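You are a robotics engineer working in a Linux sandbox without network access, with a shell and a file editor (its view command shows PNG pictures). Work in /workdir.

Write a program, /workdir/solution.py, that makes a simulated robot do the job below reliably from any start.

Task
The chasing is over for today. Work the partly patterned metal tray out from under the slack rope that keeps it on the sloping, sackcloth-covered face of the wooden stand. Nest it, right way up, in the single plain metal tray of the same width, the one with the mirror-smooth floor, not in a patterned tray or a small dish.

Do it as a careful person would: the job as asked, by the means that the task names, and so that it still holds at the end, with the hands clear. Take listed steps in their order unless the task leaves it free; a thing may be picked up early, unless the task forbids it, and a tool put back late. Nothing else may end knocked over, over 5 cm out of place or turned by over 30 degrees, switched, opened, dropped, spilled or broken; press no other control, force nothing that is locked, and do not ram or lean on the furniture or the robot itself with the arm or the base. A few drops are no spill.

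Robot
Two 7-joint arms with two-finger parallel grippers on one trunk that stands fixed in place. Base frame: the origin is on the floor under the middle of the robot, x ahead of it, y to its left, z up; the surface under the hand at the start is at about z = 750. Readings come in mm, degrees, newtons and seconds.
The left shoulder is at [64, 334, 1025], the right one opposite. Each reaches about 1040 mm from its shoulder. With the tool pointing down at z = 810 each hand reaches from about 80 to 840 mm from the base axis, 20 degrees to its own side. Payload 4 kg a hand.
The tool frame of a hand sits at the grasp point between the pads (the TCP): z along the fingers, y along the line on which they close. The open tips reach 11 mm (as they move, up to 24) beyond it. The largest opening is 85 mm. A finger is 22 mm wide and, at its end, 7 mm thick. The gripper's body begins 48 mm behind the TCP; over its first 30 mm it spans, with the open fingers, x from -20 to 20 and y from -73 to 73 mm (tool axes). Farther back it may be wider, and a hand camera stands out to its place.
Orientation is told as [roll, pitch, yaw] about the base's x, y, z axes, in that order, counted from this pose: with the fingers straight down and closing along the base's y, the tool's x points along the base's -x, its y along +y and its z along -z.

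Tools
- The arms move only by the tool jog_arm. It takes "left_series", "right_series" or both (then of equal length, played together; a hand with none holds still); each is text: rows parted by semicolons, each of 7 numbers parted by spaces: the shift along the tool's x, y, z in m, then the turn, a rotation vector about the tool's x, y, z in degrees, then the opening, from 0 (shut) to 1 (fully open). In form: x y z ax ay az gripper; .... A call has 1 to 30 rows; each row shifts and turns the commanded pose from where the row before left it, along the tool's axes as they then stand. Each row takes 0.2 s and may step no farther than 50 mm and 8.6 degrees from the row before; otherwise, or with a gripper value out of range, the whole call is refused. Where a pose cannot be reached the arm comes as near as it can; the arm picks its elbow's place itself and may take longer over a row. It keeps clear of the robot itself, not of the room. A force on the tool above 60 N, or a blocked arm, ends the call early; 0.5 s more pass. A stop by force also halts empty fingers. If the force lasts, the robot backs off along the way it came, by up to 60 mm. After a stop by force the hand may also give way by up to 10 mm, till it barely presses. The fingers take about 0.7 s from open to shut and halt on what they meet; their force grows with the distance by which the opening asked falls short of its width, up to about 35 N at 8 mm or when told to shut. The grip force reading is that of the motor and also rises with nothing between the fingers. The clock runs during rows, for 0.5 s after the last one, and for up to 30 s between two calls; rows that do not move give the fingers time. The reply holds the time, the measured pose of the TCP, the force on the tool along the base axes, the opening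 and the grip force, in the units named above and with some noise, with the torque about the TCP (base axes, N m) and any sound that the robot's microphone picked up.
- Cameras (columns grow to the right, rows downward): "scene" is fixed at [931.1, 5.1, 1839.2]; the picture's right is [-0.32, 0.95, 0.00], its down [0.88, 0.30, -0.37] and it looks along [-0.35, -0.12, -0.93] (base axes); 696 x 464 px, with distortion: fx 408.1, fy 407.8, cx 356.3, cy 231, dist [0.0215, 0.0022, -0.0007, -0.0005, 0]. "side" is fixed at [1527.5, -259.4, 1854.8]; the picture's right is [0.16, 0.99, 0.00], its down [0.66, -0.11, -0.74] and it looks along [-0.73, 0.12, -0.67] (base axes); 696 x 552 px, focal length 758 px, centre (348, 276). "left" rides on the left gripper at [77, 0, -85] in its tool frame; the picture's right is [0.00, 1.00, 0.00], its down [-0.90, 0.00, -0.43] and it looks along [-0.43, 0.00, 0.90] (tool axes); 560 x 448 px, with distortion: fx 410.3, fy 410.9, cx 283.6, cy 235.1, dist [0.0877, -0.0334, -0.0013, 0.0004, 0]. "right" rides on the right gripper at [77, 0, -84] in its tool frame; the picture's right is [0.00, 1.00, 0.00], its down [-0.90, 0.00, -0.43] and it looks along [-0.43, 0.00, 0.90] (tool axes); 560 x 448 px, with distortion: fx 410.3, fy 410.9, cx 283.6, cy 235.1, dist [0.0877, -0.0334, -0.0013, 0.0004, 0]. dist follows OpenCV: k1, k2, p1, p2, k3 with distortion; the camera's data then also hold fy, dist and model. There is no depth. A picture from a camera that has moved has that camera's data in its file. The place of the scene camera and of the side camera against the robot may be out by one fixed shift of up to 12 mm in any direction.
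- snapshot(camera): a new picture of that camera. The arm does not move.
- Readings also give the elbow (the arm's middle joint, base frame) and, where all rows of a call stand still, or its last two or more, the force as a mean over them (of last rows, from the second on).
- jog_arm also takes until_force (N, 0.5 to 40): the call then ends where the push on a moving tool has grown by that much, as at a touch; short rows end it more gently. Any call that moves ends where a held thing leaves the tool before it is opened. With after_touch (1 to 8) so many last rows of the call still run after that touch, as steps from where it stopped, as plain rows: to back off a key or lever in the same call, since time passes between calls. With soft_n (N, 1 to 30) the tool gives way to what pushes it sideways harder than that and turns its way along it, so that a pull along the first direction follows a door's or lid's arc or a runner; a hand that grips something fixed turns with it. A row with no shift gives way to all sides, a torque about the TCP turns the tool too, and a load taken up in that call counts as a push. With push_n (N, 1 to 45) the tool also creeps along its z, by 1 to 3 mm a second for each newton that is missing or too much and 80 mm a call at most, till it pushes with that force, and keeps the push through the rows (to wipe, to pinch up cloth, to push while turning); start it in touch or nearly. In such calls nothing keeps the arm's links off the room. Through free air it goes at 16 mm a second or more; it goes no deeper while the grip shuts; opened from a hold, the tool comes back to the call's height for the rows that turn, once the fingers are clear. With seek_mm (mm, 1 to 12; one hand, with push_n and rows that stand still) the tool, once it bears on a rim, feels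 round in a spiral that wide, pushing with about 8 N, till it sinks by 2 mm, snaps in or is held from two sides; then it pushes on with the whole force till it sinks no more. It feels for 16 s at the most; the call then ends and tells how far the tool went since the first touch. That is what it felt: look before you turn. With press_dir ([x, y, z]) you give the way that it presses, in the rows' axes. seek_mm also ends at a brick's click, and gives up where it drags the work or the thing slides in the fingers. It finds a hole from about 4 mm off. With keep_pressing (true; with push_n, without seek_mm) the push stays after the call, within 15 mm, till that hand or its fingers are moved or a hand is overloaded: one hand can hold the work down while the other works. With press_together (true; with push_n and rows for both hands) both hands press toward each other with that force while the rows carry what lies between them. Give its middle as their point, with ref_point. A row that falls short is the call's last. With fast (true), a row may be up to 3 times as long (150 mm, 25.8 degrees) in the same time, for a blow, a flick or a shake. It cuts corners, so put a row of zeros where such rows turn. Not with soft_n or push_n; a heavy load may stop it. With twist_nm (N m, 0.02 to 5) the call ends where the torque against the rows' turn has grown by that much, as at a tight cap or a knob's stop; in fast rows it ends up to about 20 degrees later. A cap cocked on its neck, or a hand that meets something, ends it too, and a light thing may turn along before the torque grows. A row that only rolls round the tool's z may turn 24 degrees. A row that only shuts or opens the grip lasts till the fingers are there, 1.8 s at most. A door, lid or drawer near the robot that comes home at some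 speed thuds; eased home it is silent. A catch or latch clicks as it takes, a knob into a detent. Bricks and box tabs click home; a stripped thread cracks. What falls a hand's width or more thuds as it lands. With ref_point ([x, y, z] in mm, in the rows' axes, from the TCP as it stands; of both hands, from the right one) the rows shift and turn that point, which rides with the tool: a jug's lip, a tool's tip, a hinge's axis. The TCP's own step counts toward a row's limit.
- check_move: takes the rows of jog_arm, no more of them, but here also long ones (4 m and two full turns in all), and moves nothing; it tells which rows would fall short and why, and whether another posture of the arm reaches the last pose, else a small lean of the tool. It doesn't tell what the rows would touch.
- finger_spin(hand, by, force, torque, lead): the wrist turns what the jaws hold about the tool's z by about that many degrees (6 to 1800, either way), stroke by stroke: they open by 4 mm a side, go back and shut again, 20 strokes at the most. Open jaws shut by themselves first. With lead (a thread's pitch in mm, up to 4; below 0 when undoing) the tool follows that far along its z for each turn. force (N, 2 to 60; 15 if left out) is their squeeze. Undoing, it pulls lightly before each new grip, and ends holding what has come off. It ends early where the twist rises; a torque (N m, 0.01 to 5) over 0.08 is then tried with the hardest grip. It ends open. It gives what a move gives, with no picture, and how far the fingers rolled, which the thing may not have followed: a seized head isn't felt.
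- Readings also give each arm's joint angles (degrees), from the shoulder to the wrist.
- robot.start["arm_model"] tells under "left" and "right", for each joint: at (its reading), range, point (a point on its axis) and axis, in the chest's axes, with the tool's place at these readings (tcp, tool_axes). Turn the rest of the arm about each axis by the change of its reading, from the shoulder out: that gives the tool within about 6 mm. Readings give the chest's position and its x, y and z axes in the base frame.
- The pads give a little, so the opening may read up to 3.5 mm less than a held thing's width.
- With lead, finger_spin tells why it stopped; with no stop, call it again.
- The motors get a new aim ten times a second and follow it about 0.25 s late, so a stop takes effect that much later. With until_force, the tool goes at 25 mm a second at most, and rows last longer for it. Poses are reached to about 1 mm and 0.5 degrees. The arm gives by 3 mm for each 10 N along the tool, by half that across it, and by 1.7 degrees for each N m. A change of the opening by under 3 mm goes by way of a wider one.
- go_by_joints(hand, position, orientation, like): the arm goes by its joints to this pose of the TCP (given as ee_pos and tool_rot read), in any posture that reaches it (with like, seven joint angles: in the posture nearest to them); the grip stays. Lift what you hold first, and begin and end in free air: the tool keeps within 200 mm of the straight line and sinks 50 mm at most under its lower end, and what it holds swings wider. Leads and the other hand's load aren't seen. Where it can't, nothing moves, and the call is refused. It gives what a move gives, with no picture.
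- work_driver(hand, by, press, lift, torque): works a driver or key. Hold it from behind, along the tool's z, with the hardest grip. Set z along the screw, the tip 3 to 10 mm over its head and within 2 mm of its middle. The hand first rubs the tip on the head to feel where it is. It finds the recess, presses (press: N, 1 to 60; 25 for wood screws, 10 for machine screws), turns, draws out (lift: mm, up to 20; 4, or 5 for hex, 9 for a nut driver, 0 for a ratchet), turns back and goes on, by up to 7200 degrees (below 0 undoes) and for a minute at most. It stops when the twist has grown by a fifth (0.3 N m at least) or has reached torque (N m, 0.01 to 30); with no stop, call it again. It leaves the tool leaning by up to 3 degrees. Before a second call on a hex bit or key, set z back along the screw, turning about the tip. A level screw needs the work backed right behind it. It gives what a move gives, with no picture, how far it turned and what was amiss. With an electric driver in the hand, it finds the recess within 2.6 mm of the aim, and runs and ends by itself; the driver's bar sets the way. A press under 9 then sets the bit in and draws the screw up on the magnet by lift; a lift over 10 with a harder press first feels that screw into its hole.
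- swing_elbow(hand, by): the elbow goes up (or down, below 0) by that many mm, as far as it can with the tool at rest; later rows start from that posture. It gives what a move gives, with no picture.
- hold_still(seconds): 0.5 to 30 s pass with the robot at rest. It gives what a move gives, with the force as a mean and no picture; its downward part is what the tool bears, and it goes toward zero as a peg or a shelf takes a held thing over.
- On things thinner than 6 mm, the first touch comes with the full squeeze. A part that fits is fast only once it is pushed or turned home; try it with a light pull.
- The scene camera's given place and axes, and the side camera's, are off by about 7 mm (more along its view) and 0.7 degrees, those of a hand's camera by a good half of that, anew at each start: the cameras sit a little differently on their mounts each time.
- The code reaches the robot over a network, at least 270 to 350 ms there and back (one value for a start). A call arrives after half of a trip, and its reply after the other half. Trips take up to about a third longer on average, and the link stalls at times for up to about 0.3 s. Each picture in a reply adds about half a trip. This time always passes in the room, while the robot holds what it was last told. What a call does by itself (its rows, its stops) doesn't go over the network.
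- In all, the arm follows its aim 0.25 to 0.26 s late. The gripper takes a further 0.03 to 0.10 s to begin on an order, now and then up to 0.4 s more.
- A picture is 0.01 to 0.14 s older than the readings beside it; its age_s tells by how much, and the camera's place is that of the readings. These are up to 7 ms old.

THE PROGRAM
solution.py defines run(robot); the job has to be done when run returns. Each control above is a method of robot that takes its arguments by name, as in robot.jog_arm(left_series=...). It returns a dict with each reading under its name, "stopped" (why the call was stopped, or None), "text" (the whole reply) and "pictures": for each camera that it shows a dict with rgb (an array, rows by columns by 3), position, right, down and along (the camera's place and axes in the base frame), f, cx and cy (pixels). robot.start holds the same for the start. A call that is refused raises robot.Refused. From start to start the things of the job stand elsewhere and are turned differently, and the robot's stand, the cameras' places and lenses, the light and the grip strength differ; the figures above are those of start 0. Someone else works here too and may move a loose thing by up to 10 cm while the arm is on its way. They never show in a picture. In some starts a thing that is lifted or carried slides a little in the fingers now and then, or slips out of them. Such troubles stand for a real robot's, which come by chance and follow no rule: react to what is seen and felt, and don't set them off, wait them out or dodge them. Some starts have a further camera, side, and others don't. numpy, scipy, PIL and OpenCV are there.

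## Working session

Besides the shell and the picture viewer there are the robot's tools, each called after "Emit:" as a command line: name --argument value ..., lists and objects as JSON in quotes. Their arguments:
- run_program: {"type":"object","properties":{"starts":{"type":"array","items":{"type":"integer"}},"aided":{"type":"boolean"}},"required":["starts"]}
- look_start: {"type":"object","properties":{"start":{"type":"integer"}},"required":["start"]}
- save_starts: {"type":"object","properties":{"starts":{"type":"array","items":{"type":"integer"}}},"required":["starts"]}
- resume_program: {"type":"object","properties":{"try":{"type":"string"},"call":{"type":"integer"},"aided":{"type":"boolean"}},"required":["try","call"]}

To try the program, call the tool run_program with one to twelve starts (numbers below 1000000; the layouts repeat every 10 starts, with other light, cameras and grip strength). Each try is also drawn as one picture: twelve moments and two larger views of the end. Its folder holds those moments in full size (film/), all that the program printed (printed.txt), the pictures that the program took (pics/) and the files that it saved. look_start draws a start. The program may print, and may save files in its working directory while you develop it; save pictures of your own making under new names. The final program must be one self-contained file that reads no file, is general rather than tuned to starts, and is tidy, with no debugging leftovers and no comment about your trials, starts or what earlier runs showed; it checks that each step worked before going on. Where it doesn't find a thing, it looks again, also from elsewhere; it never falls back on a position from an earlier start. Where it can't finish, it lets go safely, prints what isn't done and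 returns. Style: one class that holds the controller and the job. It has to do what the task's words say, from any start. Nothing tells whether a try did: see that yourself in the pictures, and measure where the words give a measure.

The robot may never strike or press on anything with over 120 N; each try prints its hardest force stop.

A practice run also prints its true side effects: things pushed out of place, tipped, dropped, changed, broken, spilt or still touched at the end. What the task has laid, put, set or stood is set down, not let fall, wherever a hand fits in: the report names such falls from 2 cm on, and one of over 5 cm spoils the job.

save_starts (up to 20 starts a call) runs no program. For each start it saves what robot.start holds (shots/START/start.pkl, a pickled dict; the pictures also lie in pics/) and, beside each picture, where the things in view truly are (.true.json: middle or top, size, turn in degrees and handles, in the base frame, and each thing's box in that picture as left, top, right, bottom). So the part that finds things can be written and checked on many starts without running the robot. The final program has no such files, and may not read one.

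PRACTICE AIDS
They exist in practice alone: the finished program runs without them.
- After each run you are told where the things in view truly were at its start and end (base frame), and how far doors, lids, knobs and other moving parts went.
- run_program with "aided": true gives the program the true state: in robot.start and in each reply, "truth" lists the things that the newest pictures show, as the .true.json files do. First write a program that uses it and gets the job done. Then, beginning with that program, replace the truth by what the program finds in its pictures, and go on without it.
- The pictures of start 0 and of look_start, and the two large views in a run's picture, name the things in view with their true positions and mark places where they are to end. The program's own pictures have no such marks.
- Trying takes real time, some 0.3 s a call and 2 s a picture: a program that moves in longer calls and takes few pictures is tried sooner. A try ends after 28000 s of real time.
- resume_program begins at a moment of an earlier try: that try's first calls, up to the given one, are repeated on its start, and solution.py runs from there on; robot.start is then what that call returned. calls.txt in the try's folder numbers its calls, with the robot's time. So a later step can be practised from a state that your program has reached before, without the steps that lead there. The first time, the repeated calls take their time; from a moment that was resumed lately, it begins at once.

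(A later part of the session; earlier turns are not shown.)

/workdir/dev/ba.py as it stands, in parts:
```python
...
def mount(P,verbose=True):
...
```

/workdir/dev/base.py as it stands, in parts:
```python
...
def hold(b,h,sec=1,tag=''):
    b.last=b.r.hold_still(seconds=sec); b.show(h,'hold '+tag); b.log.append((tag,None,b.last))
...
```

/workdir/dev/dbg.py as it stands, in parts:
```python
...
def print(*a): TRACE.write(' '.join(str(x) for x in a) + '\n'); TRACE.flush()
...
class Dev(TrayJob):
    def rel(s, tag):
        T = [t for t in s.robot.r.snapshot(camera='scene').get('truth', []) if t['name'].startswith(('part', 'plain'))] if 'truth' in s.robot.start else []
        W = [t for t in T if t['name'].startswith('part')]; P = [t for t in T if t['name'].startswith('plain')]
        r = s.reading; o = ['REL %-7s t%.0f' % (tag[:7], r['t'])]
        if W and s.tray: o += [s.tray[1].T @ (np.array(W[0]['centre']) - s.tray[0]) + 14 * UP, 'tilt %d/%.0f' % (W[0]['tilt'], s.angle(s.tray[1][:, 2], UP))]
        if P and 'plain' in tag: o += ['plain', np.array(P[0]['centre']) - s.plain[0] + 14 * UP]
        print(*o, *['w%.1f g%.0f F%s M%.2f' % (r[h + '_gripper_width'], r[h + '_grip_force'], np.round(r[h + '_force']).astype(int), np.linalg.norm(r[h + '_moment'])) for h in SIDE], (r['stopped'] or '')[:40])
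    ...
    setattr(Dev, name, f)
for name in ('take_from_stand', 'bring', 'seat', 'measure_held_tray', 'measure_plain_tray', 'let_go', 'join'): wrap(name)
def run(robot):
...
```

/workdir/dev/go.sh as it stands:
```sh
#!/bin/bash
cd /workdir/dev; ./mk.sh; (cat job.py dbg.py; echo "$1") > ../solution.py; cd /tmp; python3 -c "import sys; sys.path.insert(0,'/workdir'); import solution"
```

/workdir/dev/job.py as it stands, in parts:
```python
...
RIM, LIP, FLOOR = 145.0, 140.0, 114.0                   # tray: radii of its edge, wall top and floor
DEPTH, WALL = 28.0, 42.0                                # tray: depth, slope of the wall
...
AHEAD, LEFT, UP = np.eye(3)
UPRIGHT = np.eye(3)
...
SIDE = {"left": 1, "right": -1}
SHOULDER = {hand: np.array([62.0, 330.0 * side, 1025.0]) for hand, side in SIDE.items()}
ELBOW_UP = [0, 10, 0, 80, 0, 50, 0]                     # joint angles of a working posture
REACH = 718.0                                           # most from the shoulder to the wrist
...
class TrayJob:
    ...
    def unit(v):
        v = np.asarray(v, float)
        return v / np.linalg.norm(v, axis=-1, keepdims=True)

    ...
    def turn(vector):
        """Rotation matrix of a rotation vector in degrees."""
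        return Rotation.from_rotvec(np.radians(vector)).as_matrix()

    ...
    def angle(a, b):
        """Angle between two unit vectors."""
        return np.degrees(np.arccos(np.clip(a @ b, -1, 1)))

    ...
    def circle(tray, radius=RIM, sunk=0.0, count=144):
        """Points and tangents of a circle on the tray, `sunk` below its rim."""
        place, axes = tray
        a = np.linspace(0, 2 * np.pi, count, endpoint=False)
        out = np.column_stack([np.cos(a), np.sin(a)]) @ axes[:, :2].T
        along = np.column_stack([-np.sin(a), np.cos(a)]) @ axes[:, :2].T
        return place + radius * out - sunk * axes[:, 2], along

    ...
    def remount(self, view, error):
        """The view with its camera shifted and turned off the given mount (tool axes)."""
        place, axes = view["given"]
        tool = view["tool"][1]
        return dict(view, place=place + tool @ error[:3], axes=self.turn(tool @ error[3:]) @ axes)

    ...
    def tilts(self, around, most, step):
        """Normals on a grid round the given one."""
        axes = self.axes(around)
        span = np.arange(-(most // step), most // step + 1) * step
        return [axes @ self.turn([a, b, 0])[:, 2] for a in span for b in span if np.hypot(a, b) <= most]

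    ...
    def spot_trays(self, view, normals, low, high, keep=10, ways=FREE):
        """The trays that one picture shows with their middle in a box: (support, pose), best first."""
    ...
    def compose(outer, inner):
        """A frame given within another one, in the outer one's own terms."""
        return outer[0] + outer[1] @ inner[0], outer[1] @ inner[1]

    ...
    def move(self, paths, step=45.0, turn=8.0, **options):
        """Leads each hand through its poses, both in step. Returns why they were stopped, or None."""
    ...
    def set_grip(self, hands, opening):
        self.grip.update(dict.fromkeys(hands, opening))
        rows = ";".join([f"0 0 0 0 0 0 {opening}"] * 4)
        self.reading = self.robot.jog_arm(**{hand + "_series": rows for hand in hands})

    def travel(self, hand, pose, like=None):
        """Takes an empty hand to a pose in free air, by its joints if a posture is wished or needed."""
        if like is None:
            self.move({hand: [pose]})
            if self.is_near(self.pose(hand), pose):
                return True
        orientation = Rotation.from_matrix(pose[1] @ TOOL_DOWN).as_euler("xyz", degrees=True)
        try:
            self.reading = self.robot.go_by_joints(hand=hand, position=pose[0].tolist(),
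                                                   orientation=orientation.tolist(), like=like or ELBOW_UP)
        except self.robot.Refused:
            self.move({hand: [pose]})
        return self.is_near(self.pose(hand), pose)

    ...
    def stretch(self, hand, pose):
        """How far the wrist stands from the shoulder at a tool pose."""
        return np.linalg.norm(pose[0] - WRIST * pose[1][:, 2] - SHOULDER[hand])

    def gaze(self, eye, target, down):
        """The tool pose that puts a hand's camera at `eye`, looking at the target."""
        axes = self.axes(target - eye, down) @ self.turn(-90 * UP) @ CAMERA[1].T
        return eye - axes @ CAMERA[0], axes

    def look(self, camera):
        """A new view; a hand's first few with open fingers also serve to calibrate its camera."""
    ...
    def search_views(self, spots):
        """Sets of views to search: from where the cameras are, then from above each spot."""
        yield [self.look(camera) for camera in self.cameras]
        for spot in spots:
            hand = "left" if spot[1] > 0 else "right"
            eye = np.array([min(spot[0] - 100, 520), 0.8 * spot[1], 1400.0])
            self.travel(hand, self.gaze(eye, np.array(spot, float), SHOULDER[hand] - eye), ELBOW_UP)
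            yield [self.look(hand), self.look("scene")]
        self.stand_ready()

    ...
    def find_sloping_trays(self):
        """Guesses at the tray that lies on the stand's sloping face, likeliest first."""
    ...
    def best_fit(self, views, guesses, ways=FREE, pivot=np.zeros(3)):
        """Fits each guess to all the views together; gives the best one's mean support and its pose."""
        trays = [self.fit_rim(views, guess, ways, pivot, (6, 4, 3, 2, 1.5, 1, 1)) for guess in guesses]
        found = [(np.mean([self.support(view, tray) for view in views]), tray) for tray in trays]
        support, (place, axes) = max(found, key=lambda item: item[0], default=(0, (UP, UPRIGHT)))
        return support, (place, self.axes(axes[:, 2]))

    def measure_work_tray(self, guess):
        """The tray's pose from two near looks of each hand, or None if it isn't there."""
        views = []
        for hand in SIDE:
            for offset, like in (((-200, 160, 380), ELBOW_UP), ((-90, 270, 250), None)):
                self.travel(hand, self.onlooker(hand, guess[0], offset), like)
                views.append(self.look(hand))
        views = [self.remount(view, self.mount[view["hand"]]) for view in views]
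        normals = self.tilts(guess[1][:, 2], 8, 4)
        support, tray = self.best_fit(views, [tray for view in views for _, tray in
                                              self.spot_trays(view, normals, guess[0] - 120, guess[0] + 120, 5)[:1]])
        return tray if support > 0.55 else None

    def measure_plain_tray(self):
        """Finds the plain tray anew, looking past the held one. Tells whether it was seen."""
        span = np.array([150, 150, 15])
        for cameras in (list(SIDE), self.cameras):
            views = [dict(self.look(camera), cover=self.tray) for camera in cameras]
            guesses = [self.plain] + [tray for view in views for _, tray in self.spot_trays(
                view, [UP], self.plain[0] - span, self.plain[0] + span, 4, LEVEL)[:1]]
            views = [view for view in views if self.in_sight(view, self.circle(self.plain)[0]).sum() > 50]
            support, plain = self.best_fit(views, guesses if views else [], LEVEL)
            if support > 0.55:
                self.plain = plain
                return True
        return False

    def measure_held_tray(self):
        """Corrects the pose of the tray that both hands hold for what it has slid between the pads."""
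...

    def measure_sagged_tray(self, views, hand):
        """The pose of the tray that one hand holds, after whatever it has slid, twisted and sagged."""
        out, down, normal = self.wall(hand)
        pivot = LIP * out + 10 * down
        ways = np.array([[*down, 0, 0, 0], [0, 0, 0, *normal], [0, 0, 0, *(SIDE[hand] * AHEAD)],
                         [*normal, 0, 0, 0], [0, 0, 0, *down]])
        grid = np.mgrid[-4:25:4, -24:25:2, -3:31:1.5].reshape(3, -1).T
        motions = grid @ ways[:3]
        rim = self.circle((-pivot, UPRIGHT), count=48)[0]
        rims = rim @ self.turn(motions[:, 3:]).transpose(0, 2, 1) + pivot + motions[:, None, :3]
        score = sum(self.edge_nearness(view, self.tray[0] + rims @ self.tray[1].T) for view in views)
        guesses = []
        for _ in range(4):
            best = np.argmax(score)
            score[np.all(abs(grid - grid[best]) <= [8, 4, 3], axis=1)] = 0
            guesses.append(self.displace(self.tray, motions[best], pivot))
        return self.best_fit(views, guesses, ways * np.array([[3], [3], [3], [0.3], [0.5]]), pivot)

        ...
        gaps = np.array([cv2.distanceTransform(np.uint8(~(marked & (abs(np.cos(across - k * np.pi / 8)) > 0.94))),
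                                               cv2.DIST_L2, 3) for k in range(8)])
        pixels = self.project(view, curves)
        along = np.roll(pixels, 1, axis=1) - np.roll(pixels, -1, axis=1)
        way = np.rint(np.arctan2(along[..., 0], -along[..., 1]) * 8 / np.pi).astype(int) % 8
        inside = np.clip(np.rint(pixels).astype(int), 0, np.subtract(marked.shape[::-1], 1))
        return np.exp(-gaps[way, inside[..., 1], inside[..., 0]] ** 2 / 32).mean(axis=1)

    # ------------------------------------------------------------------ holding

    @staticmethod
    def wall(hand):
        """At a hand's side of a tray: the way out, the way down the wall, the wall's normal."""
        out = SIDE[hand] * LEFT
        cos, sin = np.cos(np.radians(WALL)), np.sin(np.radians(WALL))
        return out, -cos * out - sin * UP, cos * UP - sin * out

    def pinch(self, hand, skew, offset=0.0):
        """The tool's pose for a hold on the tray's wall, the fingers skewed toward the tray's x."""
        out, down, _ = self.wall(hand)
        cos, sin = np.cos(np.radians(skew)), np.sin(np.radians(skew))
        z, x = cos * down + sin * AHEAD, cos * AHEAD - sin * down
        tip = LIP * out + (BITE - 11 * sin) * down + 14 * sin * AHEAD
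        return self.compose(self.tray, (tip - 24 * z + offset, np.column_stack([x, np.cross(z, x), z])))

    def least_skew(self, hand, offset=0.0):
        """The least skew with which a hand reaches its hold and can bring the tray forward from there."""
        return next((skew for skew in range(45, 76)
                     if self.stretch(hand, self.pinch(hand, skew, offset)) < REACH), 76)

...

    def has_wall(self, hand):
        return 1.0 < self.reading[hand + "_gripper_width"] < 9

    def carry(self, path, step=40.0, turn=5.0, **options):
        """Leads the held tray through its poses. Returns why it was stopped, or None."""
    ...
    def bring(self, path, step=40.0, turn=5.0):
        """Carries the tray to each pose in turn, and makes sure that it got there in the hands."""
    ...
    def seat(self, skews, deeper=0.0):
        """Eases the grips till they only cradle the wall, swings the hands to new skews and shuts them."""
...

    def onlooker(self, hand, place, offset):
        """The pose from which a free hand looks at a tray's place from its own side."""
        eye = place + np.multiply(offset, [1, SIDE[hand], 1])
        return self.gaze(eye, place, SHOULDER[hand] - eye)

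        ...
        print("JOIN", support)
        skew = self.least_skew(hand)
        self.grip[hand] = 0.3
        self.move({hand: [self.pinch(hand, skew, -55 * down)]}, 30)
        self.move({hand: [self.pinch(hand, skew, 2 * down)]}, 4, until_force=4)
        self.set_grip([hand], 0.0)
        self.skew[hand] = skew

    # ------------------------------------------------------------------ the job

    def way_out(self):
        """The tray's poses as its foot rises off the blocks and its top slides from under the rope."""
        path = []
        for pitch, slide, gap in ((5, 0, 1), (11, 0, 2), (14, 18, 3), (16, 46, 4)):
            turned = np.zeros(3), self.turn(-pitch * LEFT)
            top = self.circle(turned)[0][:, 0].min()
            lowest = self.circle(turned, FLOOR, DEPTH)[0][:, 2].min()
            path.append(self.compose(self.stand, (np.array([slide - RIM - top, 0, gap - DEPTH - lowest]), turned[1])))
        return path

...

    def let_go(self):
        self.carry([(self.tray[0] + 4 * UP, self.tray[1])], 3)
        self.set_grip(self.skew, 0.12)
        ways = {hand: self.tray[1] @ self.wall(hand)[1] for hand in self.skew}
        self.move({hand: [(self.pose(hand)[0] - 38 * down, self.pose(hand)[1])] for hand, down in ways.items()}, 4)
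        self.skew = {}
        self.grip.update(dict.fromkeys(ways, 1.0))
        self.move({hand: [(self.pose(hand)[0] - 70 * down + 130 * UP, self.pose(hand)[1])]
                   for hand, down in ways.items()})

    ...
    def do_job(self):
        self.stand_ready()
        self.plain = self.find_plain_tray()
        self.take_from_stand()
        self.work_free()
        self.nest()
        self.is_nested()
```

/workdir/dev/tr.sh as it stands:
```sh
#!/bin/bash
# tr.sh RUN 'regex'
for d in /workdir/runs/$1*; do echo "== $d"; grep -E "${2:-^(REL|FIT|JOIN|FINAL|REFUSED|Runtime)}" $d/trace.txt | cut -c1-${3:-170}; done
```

View /workdir/view/a.png

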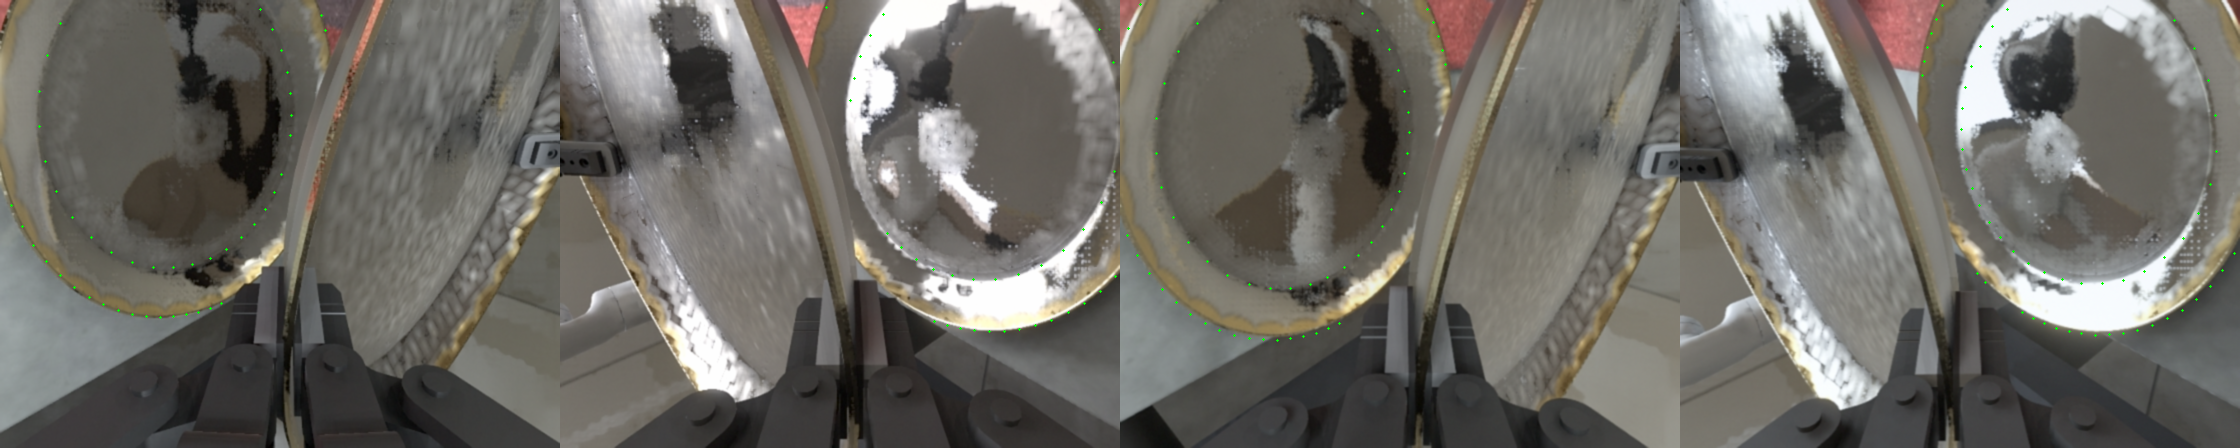

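```bash
cd /workdir/dev; python3 - <<'E'
s=open('p4_job.py').read()
def cut(a,b,new=''):
    global s
    i=s.index(a); j=s.index(b,i); s=s[:i]+new+s[j:]
cut('    def measure_sagged_tray','    # ------------------------------------------------------------------ holding')
cut('    def measure_work_tray','    def measure_plain_tray','''    def measure_work_tray(self, guess):
        """Measures the tray near a guessed pose, by two near looks of each free hand. Tells if it is there."""
        views = [self.look(hand) for hand in self.skew]
        for hand in self.free_hands():
            for offset in ((-200, 160, 380), (-90, 270, 250)):
                eye = guess[0] + np.multiply(offset, [1, SIDE[hand], 1])
                pose = self.gaze(eye, guess[0], SHOULDER[hand] - eye)
                self.travel(hand, pose, by_joints=self.angle(pose[1][:, 0], self.pose(hand)[1][:, 0]) > 90)
                views.append(self.look(hand))
        views = [self.remount(view, self.mount[view["hand"]]) for view in views]
        normals = self.tilts(guess[1][:, 2], 8, 4)
        support, self.tray = self.best_fit(views, [guess] + [tray for view in views for _, tray in self.spot_trays(
            view, normals, guess[0] - 120, guess[0] + 120, 5)[:1]])
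        return support > 0.55

''')
cut('    def least_skew','    def has_wall','''    def least_skew(self, hand, offset=0.0, start=45):
        """The least skew with which a hand reaches its hold."""
        return next((skew for skew in range(start, 76)
                     if self.stretch(hand, self.pinch(hand, skew, offset)) < REACH), 76)

    def slip_over(self, hand, skew, deepest):
        """Slips a hand's fingers over the wall, till the lower one meets the board or they are deep enough."""
        _, down, normal = self.wall(hand)
        above, before, near = (self.pinch(hand, self.least_skew(hand, offset, skew), offset) for offset in
                               (-31 * down + 25 * UP, -31 * down - normal, -15 * down - normal))
        self.grip[hand] = 0.2
        self.move({hand: [above]})
        if not self.move({hand: [before, near]}, 4, 2, until_force=5):
            self.move({hand: [self.pinch(hand, skew, depth * down) for depth in (-5, deepest)]}, 2, 1, until_force=3)
            depth = (self.pose(hand)[0] - self.pinch(hand, skew)[0]) @ self.tray[1] @ down
            if -5 < depth < 10:
                self.move({hand: [self.pinch(hand, skew, depth * down + normal)]}, 2)
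                self.skew[hand] = skew
                return True
        self.move({hand: [before, above]}, 10)
        return False

    def free_hands(self):
        return [hand for hand in SIDE if hand not in self.skew]

''')
cut('    def onlooker','    # ------------------------------------------------------------------ the job')
cut('    def way_out','    def let_go','''    def over_board(self, pitch, slide, gap, roll=0.0, shift=0.0):
        """The tray's pose with its foot raised, its top slid down the board and its floor just over it."""
        turned = np.zeros(3), self.turn(-pitch * LEFT) @ self.turn(-roll * AHEAD)
        top = self.circle(turned)[0][:, 0].min()
        lowest = self.circle(turned, FLOOR, DEPTH)[0][:, 2].min()
        return self.compose(self.stand, (np.array([slide - RIM - top, shift, gap - DEPTH - lowest]), turned[1]))

    def take_from_stand(self):
        for guess in self.find_sloping_trays():
            if self.measure_work_tray(guess):
                break
        self.stand = self.tray
        skews = {hand: self.least_skew(hand) for hand in SIDE}
        for hand, skew in skews.items():
            if skew <= max(60, min(skews.values())) and not self.slip_over(hand, skew, 11):
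                raise RuntimeError("no hold")
        self.set_grip(self.skew, 0.0)

    def work_free(self):
        self.carry([self.over_board(*step) for step in ((5, 0, 1), (11, 0, 2), (14, 18, 3), (16, 46, 4))], 8, 3)
        for hand in self.free_hands():
            self.bring([self.over_board(16, 46, 0, 12 * SIDE[hand], 45 * SIDE[hand])], 10, 3)
            if not (self.measure_work_tray(self.tray) and self.slip_over(hand, self.least_skew(hand, start=57), 3)):
                raise RuntimeError("no second hold")
            self.set_grip([hand], 0.0)

    def lift_off(self):
        (x, _, z), normal = self.stand[0], self.stand[1][:, 2]
        y = self.tray[0][1]
        middle = np.clip(y, -110, 110)
        self.bring([(np.array([x + 40, y + 0.3 * (middle - y), z + 80]), self.axes(normal + 5 * UP)),
                    (np.array([x - 30, middle, z + 165]), UPRIGHT),
                    (np.array([x - 310, (middle + self.plain[0][1]) / 2, z + 175]), UPRIGHT)])
        self.measure_held_tray()
        self.seat(dict.fromkeys(SIDE, 0), 4)

    def nest(self):
        x, _, z = self.stand[0]
        column = np.array([min(self.plain[0][0], x - 400), self.plain[0][1], 0])
        self.bring([(column + (z + 165) * UP, UPRIGHT), (column + (self.plain[0][2] + 300) * UP, UPRIGHT)])
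        if not self.measure_plain_tray():
            raise RuntimeError("the plain tray was not found again")
        place, axes = self.plain
        self.bring([(place + 170 * UP, UPRIGHT)])
        for hand in SIDE: self.look(hand)
        self.bring([(place + 45 * UP, axes)], 30)
        self.carry([(place + 2 * UP, axes)], 3, until_force=4)
        print("TOUCH", self.tray[0] - place)
        if self.tray[0][2] - place[2] > 35:
            raise RuntimeError("the tray did not go down")
        self.let_go()

''')
s=s.replace("        self.work_free()\n","        self.work_free()\n        self.lift_off()\n").replace("SHOULDER[hand] - eye), ELBOW_UP)","SHOULDER[hand] - eye), by_joints=True)")
open('p4_job.py','w').write(s)
s=open('p3_move.py').read()
s=s.replace("def travel(self, hand, pose, like=None):","def travel(self, hand, pose, by_joints=False):").replace("if like is None:","if not by_joints:").replace("like=like or ELBOW_UP","like=ELBOW_UP").replace("by its joints if a posture is wished or needed","by its joints if that is wished or needed")
open('p3_move.py','w').write(s)
s=open('dbg.py').read()
s=s.replace("'let_go', 'join')","'let_go', 'work_free', 'measure_work_tray')").replace("if W and s.tray:","if W and s.tray is not None:")
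open('dbg.py','w').write(s)
E
sed -i 's/JOIN|FINAL/TOUCH|FINAL/' tr.sh; ./go.sh "SNUG=0"
cat > g11.py <<'E'
from job import *
s=TrayJob.__new__(TrayJob); n=s.unit([.486,.123,.865])
for cx,cy,far in ((887,234,'right'),(887,-266,'left'),(887,34,None),(887,-66,None),(837,-116,None)):
    s.tray=s.stand=np.array([cx,cy,1020])+14*n,s.axes(n); k={h:s.least_skew(h) for h in SIDE}
    s.tray=s.over_board(16,46,4)
    if far: s.tray=s.over_board(16,46,0,12*SIDE[far],45*SIDE[far]); k[far]=s.least_skew(far,start=57)
    x,_,z=s.stand[0]; y=s.tray[0][1]; m=np.clip(y,-110,110); o=[]
    for s.tray in (s.tray,(np.array([x+40,y+.3*(m-y),z+80]),s.axes(n+5*UP)),(np.array([x-30,m,z+165]),UPRIGHT)):
        o.append([int(s.stretch(h,s.pinch(h,k[h]))) for h in SIDE])
    print(cy,k,o)
E
python3 g11.py
```

```text
234 {'left': 55, 'right': 57} [[714, 710], [667, 695], [614, 629]]
-266 {'left': 57, 'right': 58} [[691, 711], [696, 658], [629, 600]]
34 {'left': 49, 'right': 57} [[698, 696], [683, 662], [638, 612]]
-66 {'left': 50, 'right': 55} [[698, 693], [687, 661], [643, 612]]
-116 {'left': 45, 'right': 45} [[677, 695], [669, 665], [629, 619]]
```

Emit:
run_program --starts '[23,30,4,1]' --aided true

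```text
start 23: the program ran to its end; ended at 116 s after 62 calls; force stops 0; side effects: none; picture: runs/014_start23/film.png
truly, at the start (base frame, mm): part-chased metal tray middle [887.0, -66.0, 1020.0], turned 90.0 degrees; plain metal tray middle [442.0, -178.0, 768.0], turned 154.0 degrees
truly, at the end (base frame, mm): part-chased metal tray middle [443.0, -182.0, 773.0], turned 91.0 degrees; plain metal tray middle [443.0, -181.0, 768.0], turned 155.0 degrees; petal-patterned metal dish middle [627.0, 206.0, 806.0], turned 170.0 degrees; petal-patterned metal dish middle [627.0, 206.0, 801.0], turned 130.0 degrees; petal-patterned metal dish middle [628.0, 206.0, 796.0], turned 90.0 degrees; petal-patterned metal dish middle [628.0, 207.0, 791.0], turned 150.0 degrees; petal-patterned metal dish middle [629.0, 207.0, 786.0], turned 110.0 degrees; crescent punch middle [420.0, -630.0, 756.0], turned -180.0 degrees; petal-patterned metal dish middle [629.0, 207.0, 781.0], turned 170.0 degrees; petal-patterned metal dish middle [629.0, 207.0, 776.0], turned 130.0 degrees; petal-patterned metal dish middle [630.0, 207.0, 771.0], turned 90.0 degrees; green-banded liner punch middle [420.0, -710.0, 756.0], turned 178.0 degrees; slack keeper rope middle [828.0, -149.0, 941.0]

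start 30: the program ran to its end; ended at 115 s after 62 calls; force stops 0; side effects: none; picture: runs/014_start30/film.png
truly, at the start (base frame, mm): part-chased metal tray middle [887.0, -16.0, 1020.0], turned 90.0 degrees; plain metal tray middle [467.0, -286.0, 768.0], turned -87.0 degrees; bottle cap middle [817.0, 401.0, 1029.0], turned 110.0 degrees
truly, at the end (base frame, mm): part-chased metal tray middle [466.0, -287.0, 773.0], turned 95.0 degrees; plain metal tray middle [466.0, -287.0, 768.0], turned -87.0 degrees; crescent punch middle [420.0, -580.0, 756.0], turned -180.0 degrees; green-banded liner punch middle [420.0, -660.0, 756.0], turned 178.0 degrees; black-banded dot punch middle [410.0, -730.0, 756.0], turned -173.0 degrees; slack keeper rope middle [828.0, -99.0, 941.0]; blue-banded ring punch middle [420.0, -800.0, 756.0], turned 174.0 degrees; petal-patterned metal dish middle [627.0, 256.0, 806.0], turned 170.0 degrees; petal-patterned metal dish middle [627.0, 256.0, 801.0], turned 130.0 degrees; petal-patterned metal dish middle [628.0, 257.0, 796.0], turned 90.0 degrees; petal-patterned metal dish middle [628.0, 257.0, 791.0], turned 150.0 degrees; petal-patterned metal dish middle [629.0, 257.0, 786.0], turned 110.0 degrees; petal-patterned metal dish middle [629.0, 257.0, 781.0], turned 170.0 degrees; petal-patterned metal dish middle [629.0, 257.0, 776.0], turned 130.0 degrees; petal-patterned metal dish middle [630.0, 258.0, 771.0], turned 90.0 degrees

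start 4: the program crashed; ended at 88 s after 42 calls; force stops 0; side effects: work tray is still touched; picture: runs/014_start4/film.png
truly, at the start (base frame, mm): part-chased metal tray middle [887.0, 234.0, 1020.0], turned 90.0 degrees; plain metal tray middle [436.0, 47.0, 768.0], turned 165.0 degrees
truly, at the end (base frame, mm): part-chased metal tray middle [895.0, 108.0, 1200.0], turned 84.0 degrees; plain metal tray middle [436.0, 47.0, 768.0], turned 165.0 degrees; sackcloth cover middle [908.0, 213.0, 991.0], its own corners [[1118.0, 2.0, 890.0], [1104.0, 364.0, 847.0], [674.0, 369.0, 1101.0], [674.0, 98.0, 1139.0]], 87% lying open; slack keeper rope middle [828.0, 151.0, 941.0]; bottle cap middle [817.0, 651.0, 1029.0], turned 110.0 degrees
Traceback (most recent call last):
  File "solution.py", line 737, in run
    try: Dev(spy).do_job()
         ~~~~~~~~~~~~~~~^^
  File "solution.py", line 683, in do_job
    self.lift_off()
    ~~~~~~~~~~~~~^^
  File "solution.py", line 640, in lift_off
    self.bring([(np.array([x + 40, y + 0.3 * (middle - y), z + 80]), self.axes(normal + 5 * UP)),
    ~~~~~~~~~~^^^^^^^^^^^^^^^^^^^^^^^^^^^^^^^^^^^^^^^^^^^^^^^^^^^^^^^^^^^^^^^^^^^^^^^^^^^^^^^^^^^
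  File "solution.py", line 732, in f
    r = getattr(TrayJob, name)(s, *a, **k); s.rel(name.replace('measure_', '')); return r
  File "solution.py", line 589, in bring
    raise RuntimeError("a hand has lost the tray")
RuntimeError: a hand has lost the tray

start 1: the program ran to its end; ended at 184 s after 100 calls; force stops 0; side effects: none; picture: runs/014_start1/film.png
truly, at the start (base frame, mm): part-chased metal tray middle [887.0, -266.0, 1020.0], turned 90.0 degrees; plain metal tray middle [400.0, -375.0, 767.0], turned 88.0 degrees
truly, at the end (base frame, mm): part-chased metal tray middle [400.0, -367.0, 772.0], turned 83.0 degrees; plain metal tray middle [400.0, -367.0, 767.0], turned 87.0 degrees; petal-patterned metal dish middle [627.0, 6.0, 806.0], turned 170.0 degrees; crescent punch middle [420.0, -830.0, 756.0], turned -180.0 degrees; green-banded liner punch middle [420.0, -910.0, 756.0], turned 178.0 degrees
```

```bash
cd /workdir/dev; ./tr.sh 014; tail -n +22 ../runs/014_start4/trace.txt | grep "^#" | cut -c1-220
```

```text
== /workdir/runs/014_start1
FIT measure_work_tray 0.55 [ 894.  -265.3 1032.4] [27.5  6.8]
REL work_tr t38 [-0.2  1.  -0.2] tilt 30/30 w85.2 g0 F[0 0 0] M0.04 w85.3 g0 F[0 1 0] M0.04 
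FIT measure_work_tray 0.53 [ 894.6 -265.2 1032.9] [28.4  7. ]
REL work_tr t54 [-0.2  1.1 -1. ] tilt 30/31 w85.2 g0 F[0 1 1] M0.03 w85.3 g0 F[0 0 0] M0.04 
FIT measure_work_tray 0.54 [ 895.9 -265.4 1031.2] [28.8  7.4]
REL work_tr t78 [-2.1  1.1 -0.1] tilt 30/31 w85.2 g0 F[1 0 1] M0.03 w85.3 g0 F[0 0 0] M0.04 
FIT measure_work_tray 0.55 [ 897.4 -264.6 1031.3] [28.   6.9]
REL work_tr t93 [-3.5  0.2 -1. ] tilt 30/30 w85.2 g0 F[0 0 0] M0.05 w85.3 g0 F[0 0 0] M0.05 
REL take_fr t110 [-1.8  1.1  0.1] tilt 30/30 w85.2 g0 F[1 1 0] M0.02 w3.5 g31 F[-1 -2  0] M0.18 
REL bring   t118 [-1.2  1.4 -0. ] tilt 24/24 w85.2 g0 F[ 1 -1  0] M0.03 w3.6 g30 F[ 0  0 -3] M0.40 
FIT measure_work_tray 0.66 [ 950.4 -219.4 1039.1] [12.6 20. ]
REL work_tr t123 [-0.2  2.6 -0.5] tilt 24/24 w85.2 g0 F[ 1 -1 -1] M0.04 w3.6 g30 F[ 0  0 -2] M0.39 
REL work_fr t139 [0.5 0.9 1.2] tilt 23/24 w3.7 g31 F[0 2 0] M0.32 w3.6 g30 F[ 0 -2 -2] M0.38 
REL bring   t147 [-0.3  1.5  0.2] tilt 1/0 w3.7 g31 F[ 0  3 -3] M0.22 w3.6 g31 F[-1 -3 -1] M0.08 
FIT measure_held_tray 0.78 [ 589.1 -238.6 1209. ] [-0.8 -0.3]
REL held_tr t147 [-1.3  2.5 -2. ] tilt 1/1 w3.7 g31 F[ 0  3 -3] M0.22 w3.6 g31 F[-1 -3 -1] M0.08 
REL seat    t155 [1.8 0.6 4. ] tilt 1/1 w3.1 g30 F[ 2  0 -1] M0.71 w3.3 g30 F[-2  0 -3] M0.15 
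REL bring   t160 [3.6 0.4 1.7] tilt 2/0 w2.7 g29 F[ 2 -4  0] M0.71 w3.3 g30 F[-3  4 -3] M0.34 
FIT measure_plain_tray 0.86 [ 404.3 -373.7  782.8] [-1.  1.]
REL plain_t t160 [3.6 0.4 1.7] tilt 2/0 plain [-4.3 -1.3 -1.8] w2.7 g29 F[ 2 -4  0] M0.71 w3.3 g30 F[-3  4 -3] M0.34 
REL bring   t165 [3.8 0.4 2.8] tilt 2/0 w2.7 g30 F[ 1 -6  1] M0.61 w3.3 g30 F[-1  6 -4] M0.25 
REL bring   t169 [ 5.7  0.1 -0.3] tilt 4/2 w2.4 g29 F[ 2 -2  0] M0.47 w3.3 g30 F[-1  3 -3] M0.25 
TOUCH [ 0.3 -1.  21.1]
REL let_go  t182 [ -5.5   7.8 -20. ] tilt 1/1 w85.1 g0 F[0 0 0] M0.04 w85.3 g0 F[0 0 1] M0.02 
FIT is_nested 0.70 [ 404.5 -369.6  787.6] [-1.  -0.1]
FINAL 0.7008942495984448 [0.1 4.1 4.8] 1.1759954955918224 [np.float32(1.2421523), np.float32(1.4224645)]
== /workdir/runs/014_start23
FIT measure_work_tray 0.71 [ 892.4  -63.3 1030.4] [28.   6.6]
REL work_tr t38 [ 0.5 -1.3  2.1] tilt 30/30 w85.2 g0 F[1 1 1] M0.03 w85.3 g0 F[ 0  0 -1] M0.02 
REL take_fr t66 [ 1.4 -1.3  2.6] tilt 30/30 w3.5 g27 F[0 0 1] M0.27 w3.5 g28 F[0 1 1] M0.08 
REL work_fr t70 [ 1.2 -1.   1.9] tilt 15/16 w3.5 g28 F[ 0  0 -1] M0.30 w3.5 g28 F[ 0  0 -3] M0.12 
REL bring   t78 [2.6 0.7 3.4] tilt 1/0 w3.9 g28 F[-1 -4 -2] M0.18 w4.3 g28 F[ 1  3 -2] M0.34 
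FIT measure_held_tray 0.79 [ 584.8 -118.  1208.5] [-0.4  0.5]
REL held_tr t78 [ 0.1 -0.9 -1.5] tilt 1/1 w3.9 g28 F[-1 -4 -2] M0.18 w4.3 g28 F[ 1  3 -2] M0.34 
REL seat    t88 [ 7.1  0.1 -1.5] tilt 3/1 w3.2 g27 F[-1 10 -3] M0.71 w3.0 g27 F[-1 -9 -2] M0.79 
REL bring   t92 [10.7  0.7  1. ] tilt 5/1 w3.1 g26 F[ 0  4 -3] M0.40 w3.0 g27 F[-1 -4 -1] M0.46 
FIT measure_plain_tray 0.83 [ 440.  -177.4  782.2] [-2.1 -0.7]
REL plain_t t92 [10.7  0.7  1. ] tilt 5/1 plain [ 2.  -0.6 -0.2] w3.1 g26 F[ 0  4 -3] M0.40 w3.0 g27 F[-1 -4 -1] M0.46 
REL bring   t97 [10.3 -0.2  1.5] tilt 5/0 w3.1 g26 F[ 2 -3 -4] M0.43 w3.0 g27 F[-1  2 -2] M0.75 
REL bring   t100 [10.3  0.6  1.4] tilt 7/2 w3.1 g27 F[ 0 -3 -4] M0.43 w3.0 g26 F[-1  3 -2] M0.73 
TOUCH [-0.  -0.2 20. ]
REL let_go  t114 [  1.9  -6.  -18.8] tilt 1/2 w85.1 g0 F[0 0 0] M0.03 w84.6 g0 F[ 0 -1  0] M0.03 
FIT is_nested 0.74 [ 439.6 -179.3  788. ] [-2.   0.1]
FINAL 0.7438760839465719 [-0.5 -1.9  5.9] 0.783623379257979 [np.float32(1.1769778), np.float32(1.2037271)]
== /workdir/runs/014_start30
FIT measure_work_tray 0.77 [ 892.8  -13.8 1028.9] [27.9  7.1]
REL work_tr t37 [-0.6 -0.9  3.2] tilt 30/30 w85.5 g0 F[0 0 1] M0.05 w85.2 g0 F[0 0 0] M0.02 
REL take_fr t64 [-0.6 -0.9  3.2] tilt 30/30 w3.6 g19 F[0 0 0] M0.17 w3.6 g19 F[1 2 0] M0.16 
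REL work_fr t68 [2.5 1.4 2. ] tilt 14/15 w3.6 g19 F[ 0  3 -2] M0.14 w3.6 g18 F[-1 -4 -2] M0.11 
REL bring   t76 [5.4 0.9 2.3] tilt 2/0 w4.0 g18 F[ 0  0 -4] M0.48 w3.1 g18 F[-1  1 -1] M0.14 
FIT measure_held_tray 0.75 [ 586.9 -146.  1206.6] [-2.  -0.6]
REL held_tr t76 [ 0.6 -1.1  0.4] tilt 2/2 w4.0 g18 F[ 0  0 -4] M0.48 w3.1 g18 F[-1  1 -1] M0.14 
REL seat    t86 [-1.5  3.9 -1.6] tilt 2/2 w2.3 g17 F[-2 15 -4] M0.57 w4.3 g19 F[  2 -15   1] M0.55 
REL bring   t91 [-1.1  3.5 -0.9] tilt 2/0 w2.7 g18 F[-2 17 -5] M0.62 w4.3 g19 F[  2 -16   1] M0.53 
FIT measure_plain_tray 0.86 [ 462.7 -286.7  780.2] [-2.1 -0.7]
REL plain_t t91 [-1.1  3.5 -0.9] tilt 2/0 plain [4.3 0.7 1.8] w2.7 g18 F[-2 17 -5] M0.62 w4.3 g19 F[  2 -16   1] M0.53 
REL bring   t96 [-2.4  5.5  1. ] tilt 2/0 w2.7 g17 F[-2 15 -5] M0.58 w4.3 g19 F[  2 -14   1] M0.44 
REL bring   t100 [-3.   5.7  0.7] tilt 3/2 w2.7 g17 F[-2 15 -4] M0.52 w4.3 g18 F[  1 -16   1] M0.44 
TOUCH [ 1.  -1.2 25.4]
REL let_go  t113 [  0.7  -0.4 -22.1] tilt 2/3 w85.4 g0 F[-1  0  1] M0.02 w85.3 g0 F[0 1 0] M0.02 
FIT is_nested 0.77 [ 461.6 -285.4  785.7] [-1.9  0. ]
FINAL 0.7652304987186019 [-1.1  1.3  5.5] 0.7673882041040875 [np.float32(2.088439), np.float32(2.059974)]
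== /workdir/runs/014_start4
FIT measure_work_tray 0.68 [ 895.   239.9 1031.5] [27.6  6.4]
REL work_tr t38 [-1.2 -4.4 -0.5] tilt 30/30 w85.1 g0 F[0 1 0] M0.04 w85.5 g0 F[ 0 -1  1] M0.05 
REL take_fr t55 [-0.7 -4.3 -1.4] tilt 30/30 w3.9 g28 F[2 0 1] M0.24 w85.5 g0 F[0 0 0] M0.02 
REL bring   t62 [-0.7 -4.7 -2.1] tilt 13/13 w3.7 g28 F[3 1 0] M0.38 w85.5 g0 F[-1  0 -1] M0.02 
FIT measure_work_tray 0.63 [ 950.2  194.4 1052.4] [12.5 -5.2]
REL work_tr t68 [-1.8 -3.8 -1.9] tilt 13/14 w3.7 g28 F[ 1  0 -2] M0.29 w85.5 g0 F[0 0 1] M0.03 
REL work_fr t83 [-2.  -1.7 -1.1] tilt 13/14 w3.7 g28 F[ 1  2 -1] M0.26 w3.8 g27 F[-1 -2  0] M0.17 
RuntimeError: a hand has lost the tray
#20 slip_over jo l t48 [890, 388, 1021] [48, 9, -138] [-0.2, -0.7, 0.2] M0.07 16.4 0.1 [-20, 62, -13, 28, -31, 64, -14]  
#21 slip_over jo l t52 [885, 369, 1012] [48, 8, -140] [1.8, -0.3, 1.3] M0.04 16.4 0.0 [-20, 62, -14, 29, -31, 65, -13] stopped in row 15 (left hand): the force on the tool changed by as much as was asked; the  
#22 slip_over jo l t53 [884, 370, 1012] [48, 8, -140] [3.3, 0.4, 1.7] M0.08 16.4 0.0 [-20, 62, -13, 29, -31, 65, -13]  
#23 set_grip jo l t55 [884, 369, 1011] [47, 8, -140] [2.49, -0.23, 1.53] M0.24 3.9 28.0 [-20, 62, -13, 29, -31, 65, -14]  
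#24 work_free jo l t59 [936, 371, 1018] [58, 19, -135] [1.2, 0.5, -2.0] M0.39 3.7 28.0 [-22, 63, -21, 38, -37, 46, 3]  
#25 work_free jo l t62 [945, 327, 1055] [50, 27, -141] [3.0, 0.9, -0.4] M0.38 3.7 27.5 [-14, 60, -13, 32, -30, 48, -3]  
#26 measure_work_tray left [('part-', [945.0, 192.0, 1037.0], 13), ('plain', [436.0, 47.0, 768.0], 1)]
#27 travel jo r t65 [771, 62, 1323] [-10, 59, -157] [-0.6, -0.2, 0.0] M0.01 85.5 0.1 [26, 38, 0, 28, -9, 55, 3]  
#28 measure_work_tray right 
#29 travel jo r t68 [856, -2, 1214] [-57, 45, 165] [-0.4, 0.1, 1.1] M0.03 85.5 0.1 [4, 48, -20, 38, -33, 43, 14]  
#30 measure_work_tray right 
#31 slip_over jo r t73 [953, 32, 1079] [-59, 24, 131] [-0.3, -0.5, -0.3] M0.03 17.4 0.0 [24, 64, 22, 23, -38, 35, -42]  
#32 slip_over jo r t76 [942, 47, 1047] [-58, 22, 135] [-0.8, -0.1, 0.1] M0.04 17.4 0.1 [23, 64, 16, 27, -40, 33, -35]  
#33 slip_over jo r t80 [942, 60, 1038] [-58, 21, 135] [0.0, 0.1, 0.2] M0.04 17.4 0.0 [24, 66, 18, 24, -40, 34, -37]  
#34 slip_over jo r t81 [941, 61, 1038] [-58, 22, 134] [-0.6, -0.5, -0.8] M0.07 17.4 0.1 [24, 66, 18, 26, -40, 32, -37]  
#35 set_grip jo r t83 [941, 59, 1036] [-58, 22, 134] [-1.01, -1.66, -0.21] M0.17 3.8 26.8 [24, 66, 18, 26, -40, 32, -37]  
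#36 lift_off jo l t86 [936, 304, 1093] [62, 30, -136] [7.9, 4.5, -7.0] M0.36 3.9 28.1 [-19, 55, -26, 47, -38, 34, 11]  
#36 lift_off jo r t86 [930, 34, 1100] [-59, 32, 133] [4.1, -1.0, -5.7] M0.68 3.8 27.8 [26, 56, 17, 39, -37, 24, -28]  
#37 lift_off jo l t88 [867, 245, 1190] [65, 34, -135] [7.4, 5.5, -6.6] M1.07 18.2 30.3 [-22, 40, -31, 64, -41, 25, 14]  
#37 lift_off jo r t88 [861, -34, 1198] [-64, 36, 132] [4.9, -7.3, -7.0] M1.04 17.5 30.3 [20, 37, 4, 62, -38, 15, -13]  
```

```bash
cd /workdir/dev; grep "^#" ../runs/014_start1/trace.txt | head -60 | cut -c1-150; grep -E "^#.*(seat|set_grip)" ../runs/014_start{23,30}/trace.txt -h | cut -c1-220
```

```text
#1 travel jo l t4 [382, 340, 1250] [0, 0, 0] [-0.5, 0.6, 0.1] M0.03 85.2 0.1 [-44, 8, -52, 63, 6, 112, 175]  
#2 travel jo r t6 [380, -340, 1250] [0, 0, 0] [-0.7, 1.1, 1.5] M0.05 85.3 0.1 [109, -9, 98, 66, 10, 112, 173]  
#3 search_views scene [('part-', [887.0, -266.0, 1020.0], 30), ('plain', [400.0, -375.0, 767.0], 1)]
#4 search_views side 
#5 search_views left 
#6 search_views right 
#7 search_views scene 
#8 search_views side 
#9 search_views left 
#10 search_views right 
#11 travel go l t23 [720, -121, 1289] [4, 59, 148] [0.5, 0.6, 0.0] M0.03 85.2 0.0 [34, 33, 2, 45, -6, 43, 3]  
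#12 measure_work_tray left 
#13 travel jo l t26 [804, -58, 1180] [56, 47, -167] [-0.9, 0.5, 0.4] M0.05 85.2 0.2 [5, 44, -27, 56, -35, 28, 22]  
#14 measure_work_tray left 
#15 travel go r t36 [714, -376, 1294] [-32, 48, 160] [-0.1, 0.6, 1.1] M0.02 85.3 0.0 [-31, 18, -20, 65, -28, 52, 17]  
#16 measure_work_tray right 
#17 travel jo r t38 [799, -444, 1190] [-55, 28, 151] [0.1, 0.9, 0.0] M0.04 85.3 0.0 [-35, 48, -23, 37, -38, 72, 13]  
#18 measure_work_tray right 
#19 travel jo l t46 [726, -132, 1301] [4, 59, 148] [0.4, -0.4, 0.4] M0.07 85.2 0.1 [34, 35, 2, 38, -6, 48, 2]  
#20 measure_work_tray left 
#21 travel jo l t48 [811, -73, 1193] [56, 48, -168] [0.8, -0.2, 0.4] M0.08 85.2 0.1 [8, 45, -24, 51, -33, 31, 19]  
#22 measure_work_tray left 
#23 travel jo r t51 [722, -388, 1307] [-32, 48, 159] [-0.1, 0.2, -0.2] M0.04 85.3 0.0 [-30, 20, -18, 60, -27, 55, 15]  
#24 measure_work_tray right 
#25 travel jo r t54 [805, -455, 1203] [-55, 28, 151] [0.3, 0.4, 0.2] M0.04 85.3 0.0 [-34, 51, -21, 28, -37, 77, 10]  
#26 measure_work_tray right 
#27 travel go r t64 [568, -178, 1297] [30, 61, -143] [0.0, -0.2, 0.2] M0.03 85.3 0.1 [-14, -8, -38, 99, 35, 29, -30]  
#28 search_views right 
#29 search_views scene 
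#30 travel jo l t69 [727, -126, 1304] [5, 59, 149] [0.3, -0.2, 0.8] M0.04 85.2 0.0 [33, 35, 1, 38, -6, 48, 3]  
#31 measure_work_tray left 
#32 travel jo l t72 [811, -68, 1196] [55, 48, -168] [0.3, 0.2, -0.6] M0.02 85.2 0.0 [8, 44, -24, 51, -33, 31, 19]  
#33 measure_work_tray left 
#34 travel jo r t75 [720, -383, 1309] [-32, 48, 159] [0.6, -0.3, 0.5] M0.04 85.3 0.0 [-24, 19, -8, 61, -33, 56, 18]  
#35 measure_work_tray right 
#36 travel jo r t78 [806, -454, 1204] [-55, 28, 151] [0.1, 0.0, -0.1] M0.04 85.3 0.0 [-32, 51, -15, 27, -43, 78, 11]  
#37 measure_work_tray right 
#38 travel jo l t85 [721, -120, 1290] [5, 60, 149] [0.0, 0.3, -0.7] M0.02 85.2 0.1 [33, 32, 1, 45, -6, 43, 3]  
#39 measure_work_tray left 
#40 travel jo l t88 [803, -59, 1180] [56, 47, -167] [-0.4, -0.6, -0.2] M0.03 85.2 0.0 [6, 43, -25, 56, -37, 28, 23]  
#41 measure_work_tray left 
#42 travel jo r t90 [713, -378, 1293] [-32, 48, 159] [-0.2, 0.0, 0.7] M0.02 85.3 0.1 [-26, 17, -12, 66, -32, 53, 20]  
#43 measure_work_tray right 
#44 travel jo r t93 [800, -444, 1190] [-55, 28, 151] [0.2, -0.4, -0.4] M0.05 85.3 0.1 [-33, 48, -16, 36, -44, 74, 14]  
#45 measure_work_tray right 
#46 slip_over jo r t99 [910, -415, 1094] [-38, 26, 136] [-0.2, 0.5, 0.3] M0.07 17.5 0.0 [-12, 55, 5, 25, -27, 61, -17]  
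#47 slip_over jo r t103 [892, -410, 1060] [-36, 21, 140] [-0.5, 0.4, -0.1] M0.02 17.5 0.0 [-14, 57, 2, 26, -28, 65, -14]  
#48 slip_over jo r t106 [887, -397, 1051] [-36, 20, 141] [-0.3, -0.4, 2.7] M0.07 16.6 0.0 [-13, 57, 2, 27, -29, 66, -14] stopped in row 12 (right hand
#49 slip_over jo r t108 [889, -398, 1050] [-36, 20, 141] [1.3, -0.2, 1.4] M0.06 16.6 0.1 [-13, 57, 2, 26, -28, 66, -15]  
#50 set_grip jo r t110 [889, -398, 1050] [-36, 20, 141] [-0.56, -1.15, 0.03] M0.18 3.5 30.8 [-13, 57, 2, 26, -29, 66, -14]  
#51 work_free jo r t114 [942, -397, 1058] [-47, 32, 138] [-0.3, 0.4, -3.2] M0.52 4.1 31.4 [-16, 58, -6, 35, -35, 46, 2]  
#52 work_free jo r t118 [949, -347, 1081] [-36, 38, 147] [0.4, 0.1, -2.8] M0.40 3.6 30.4 [-7, 56, 2, 30, -26, 49, -3]  
#53 measure_work_tray right [('part-', [947.0, -222.0, 1025.0], 24), ('plain', [400.0, -375.0, 767.0], 1)]
#54 travel jo l t121 [776, -83, 1308] [9, 59, 156] [0.3, -0.2, 0.7] M0.02 85.2 0.1 [29, 40, 3, 28, -10, 53, 3]  
#55 measure_work_tray left 
#56 travel jo l t123 [859, -22, 1201] [56, 46, -166] [0.7, -0.9, -0.7] M0.04 85.2 0.0 [7, 50, -18, 37, -34, 42, 14]  
#57 measure_work_tray left 
#58 slip_over jo l t129 [951, -56, 1022] [68, 10, -132] [0.6, -0.3, -0.2] M0.02 17.6 0.0 [15, 67, -10, 34, -45, 20, -20]  
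#59 slip_over jo l t133 [943, -79, 994] [68, 10, -132] [0.1, 0.6, -0.6] M0.03 17.6 0.1 [16, 69, -13, 36, -46, 16, -16]  
#60 slip_over jo l t136 [942, -94, 988] [69, 10, -131] [0.0, -0.1, 0.6] M0.01 17.6 0.0 [18, 70, -13, 35, -46, 14, -17]  
#27 set_grip jo l t66 [884, 71, 1011] [47, 3, -144] [0.37, -0.44, 0.52] M0.27 3.5 27.4 [7, 62, 1, 28, -39, 58, -30]  
#27 set_grip jo r t66 [886, -199, 1050] [-35, 15, 144] [-0.06, 0.16, 0.14] M0.08 3.5 28.0 [2, 58, -1, 23, -19, 66, -31]  
#34 seat jo l t84 [585, 19, 1204] [48, 0, -179] [0.4, 3.5, -3.4] M0.64 3.2 26.7 [10, 30, 2, 56, -49, 86, -9]  
#34 seat jo r t84 [586, -259, 1204] [-48, 0, 179] [0.5, -3.7, -1.1] M0.77 3.1 27.1 [-37, 41, -53, 48, -16, 96, -10]  
#35 seat jo l t86 [587, 21, 1202] [49, 0, -179] [0.0, 10.1, -2.5] M0.77 3.2 26.8 [9, 31, 2, 55, -49, 86, -8]  
#35 seat jo r t86 [587, -257, 1205] [-47, 0, 180] [-0.4, -11.0, -1.4] M0.79 3.8 27.1 [-36, 42, -53, 47, -15, 97, -10]  
#36 set_grip jo l t88 [587, 21, 1202] [49, 0, -180] [0.17, 9.33, -3.0] M0.71 3.2 27.4 [9, 31, 2, 55, -49, 86, -8]  
#36 set_grip jo r t88 [587, -256, 1205] [-47, 0, -180] [-0.07, -9.53, -1.5] M0.79 3.0 27.0 [-35, 42, -53, 47, -15, 98, -10]  
#47 set_grip jo l t108 [445, -41, 802] [48, 2, 179] [-0.21, -1.17, 1.7] M0.06 9.6 0.1 [9, 49, -15, 114, -90, 34, 68]  
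#47 set_grip jo r t108 [445, -311, 799] [-49, 2, -179] [0.06, 0.99, 0.31] M0.08 9.7 0.1 [-58, 62, -45, 108, -8, 43, 32]  
#27 set_grip jo l t64 [886, 123, 1012] [48, 1, -146] [0.3, -0.95, 0.42] M0.17 3.6 18.7 [0, 65, -8, 22, -32, 65, -28]  
#27 set_grip jo r t64 [885, -150, 1050] [-35, 16, 143] [0.57, 0.91, 0.28] M0.16 3.6 19.0 [11, 57, 19, 26, -35, 65, -31]  
#34 seat jo l t82 [587, -9, 1205] [47, 3, -180] [-1.9, 7.7, -3.9] M0.38 2.3 17.2 [7, 32, -11, 53, -39, 81, -13]  
#34 seat jo r t82 [590, -288, 1200] [-49, 2, 179] [1.6, -7.3, 0.4] M0.59 3.7 18.2 [-28, 36, -18, 49, -39, 103, 5]  
#35 seat jo l t84 [588, -6, 1203] [47, 2, 180] [-2.7, 14.9, -4.7] M0.54 2.3 16.8 [6, 32, -11, 53, -39, 82, -13]  
#35 seat jo r t84 [588, -285, 1200] [-48, 2, 180] [2.7, -14.1, 0.1] M0.55 4.3 19.2 [-27, 36, -18, 49, -38, 103, 5]  
#36 set_grip jo l t86 [588, -6, 1203] [47, 2, 180] [-2.51, 14.59, -4.71] M0.57 2.3 17.2 [6, 32, -11, 53, -39, 82, -13]  
#36 set_grip jo r t86 [588, -285, 1200] [-48, 2, 180] [2.36, -14.71, 0.56] M0.55 4.3 18.7 [-27, 36, -18, 49, -38, 103, 5]  
#47 set_grip jo l t108 [464, -149, 805] [47, 2, 179] [0.27, 1.58, -1.5] M0.10 10.2 1.7 [8, 59, -39, 100, -64, 10, 40]  
#47 set_grip jo r t108 [465, -424, 803] [-48, 2, 179] [0.07, -0.27, -0.06] M0.06 10.1 0.2 [-49, 55, -15, 93, -29, 66, 57]  
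```

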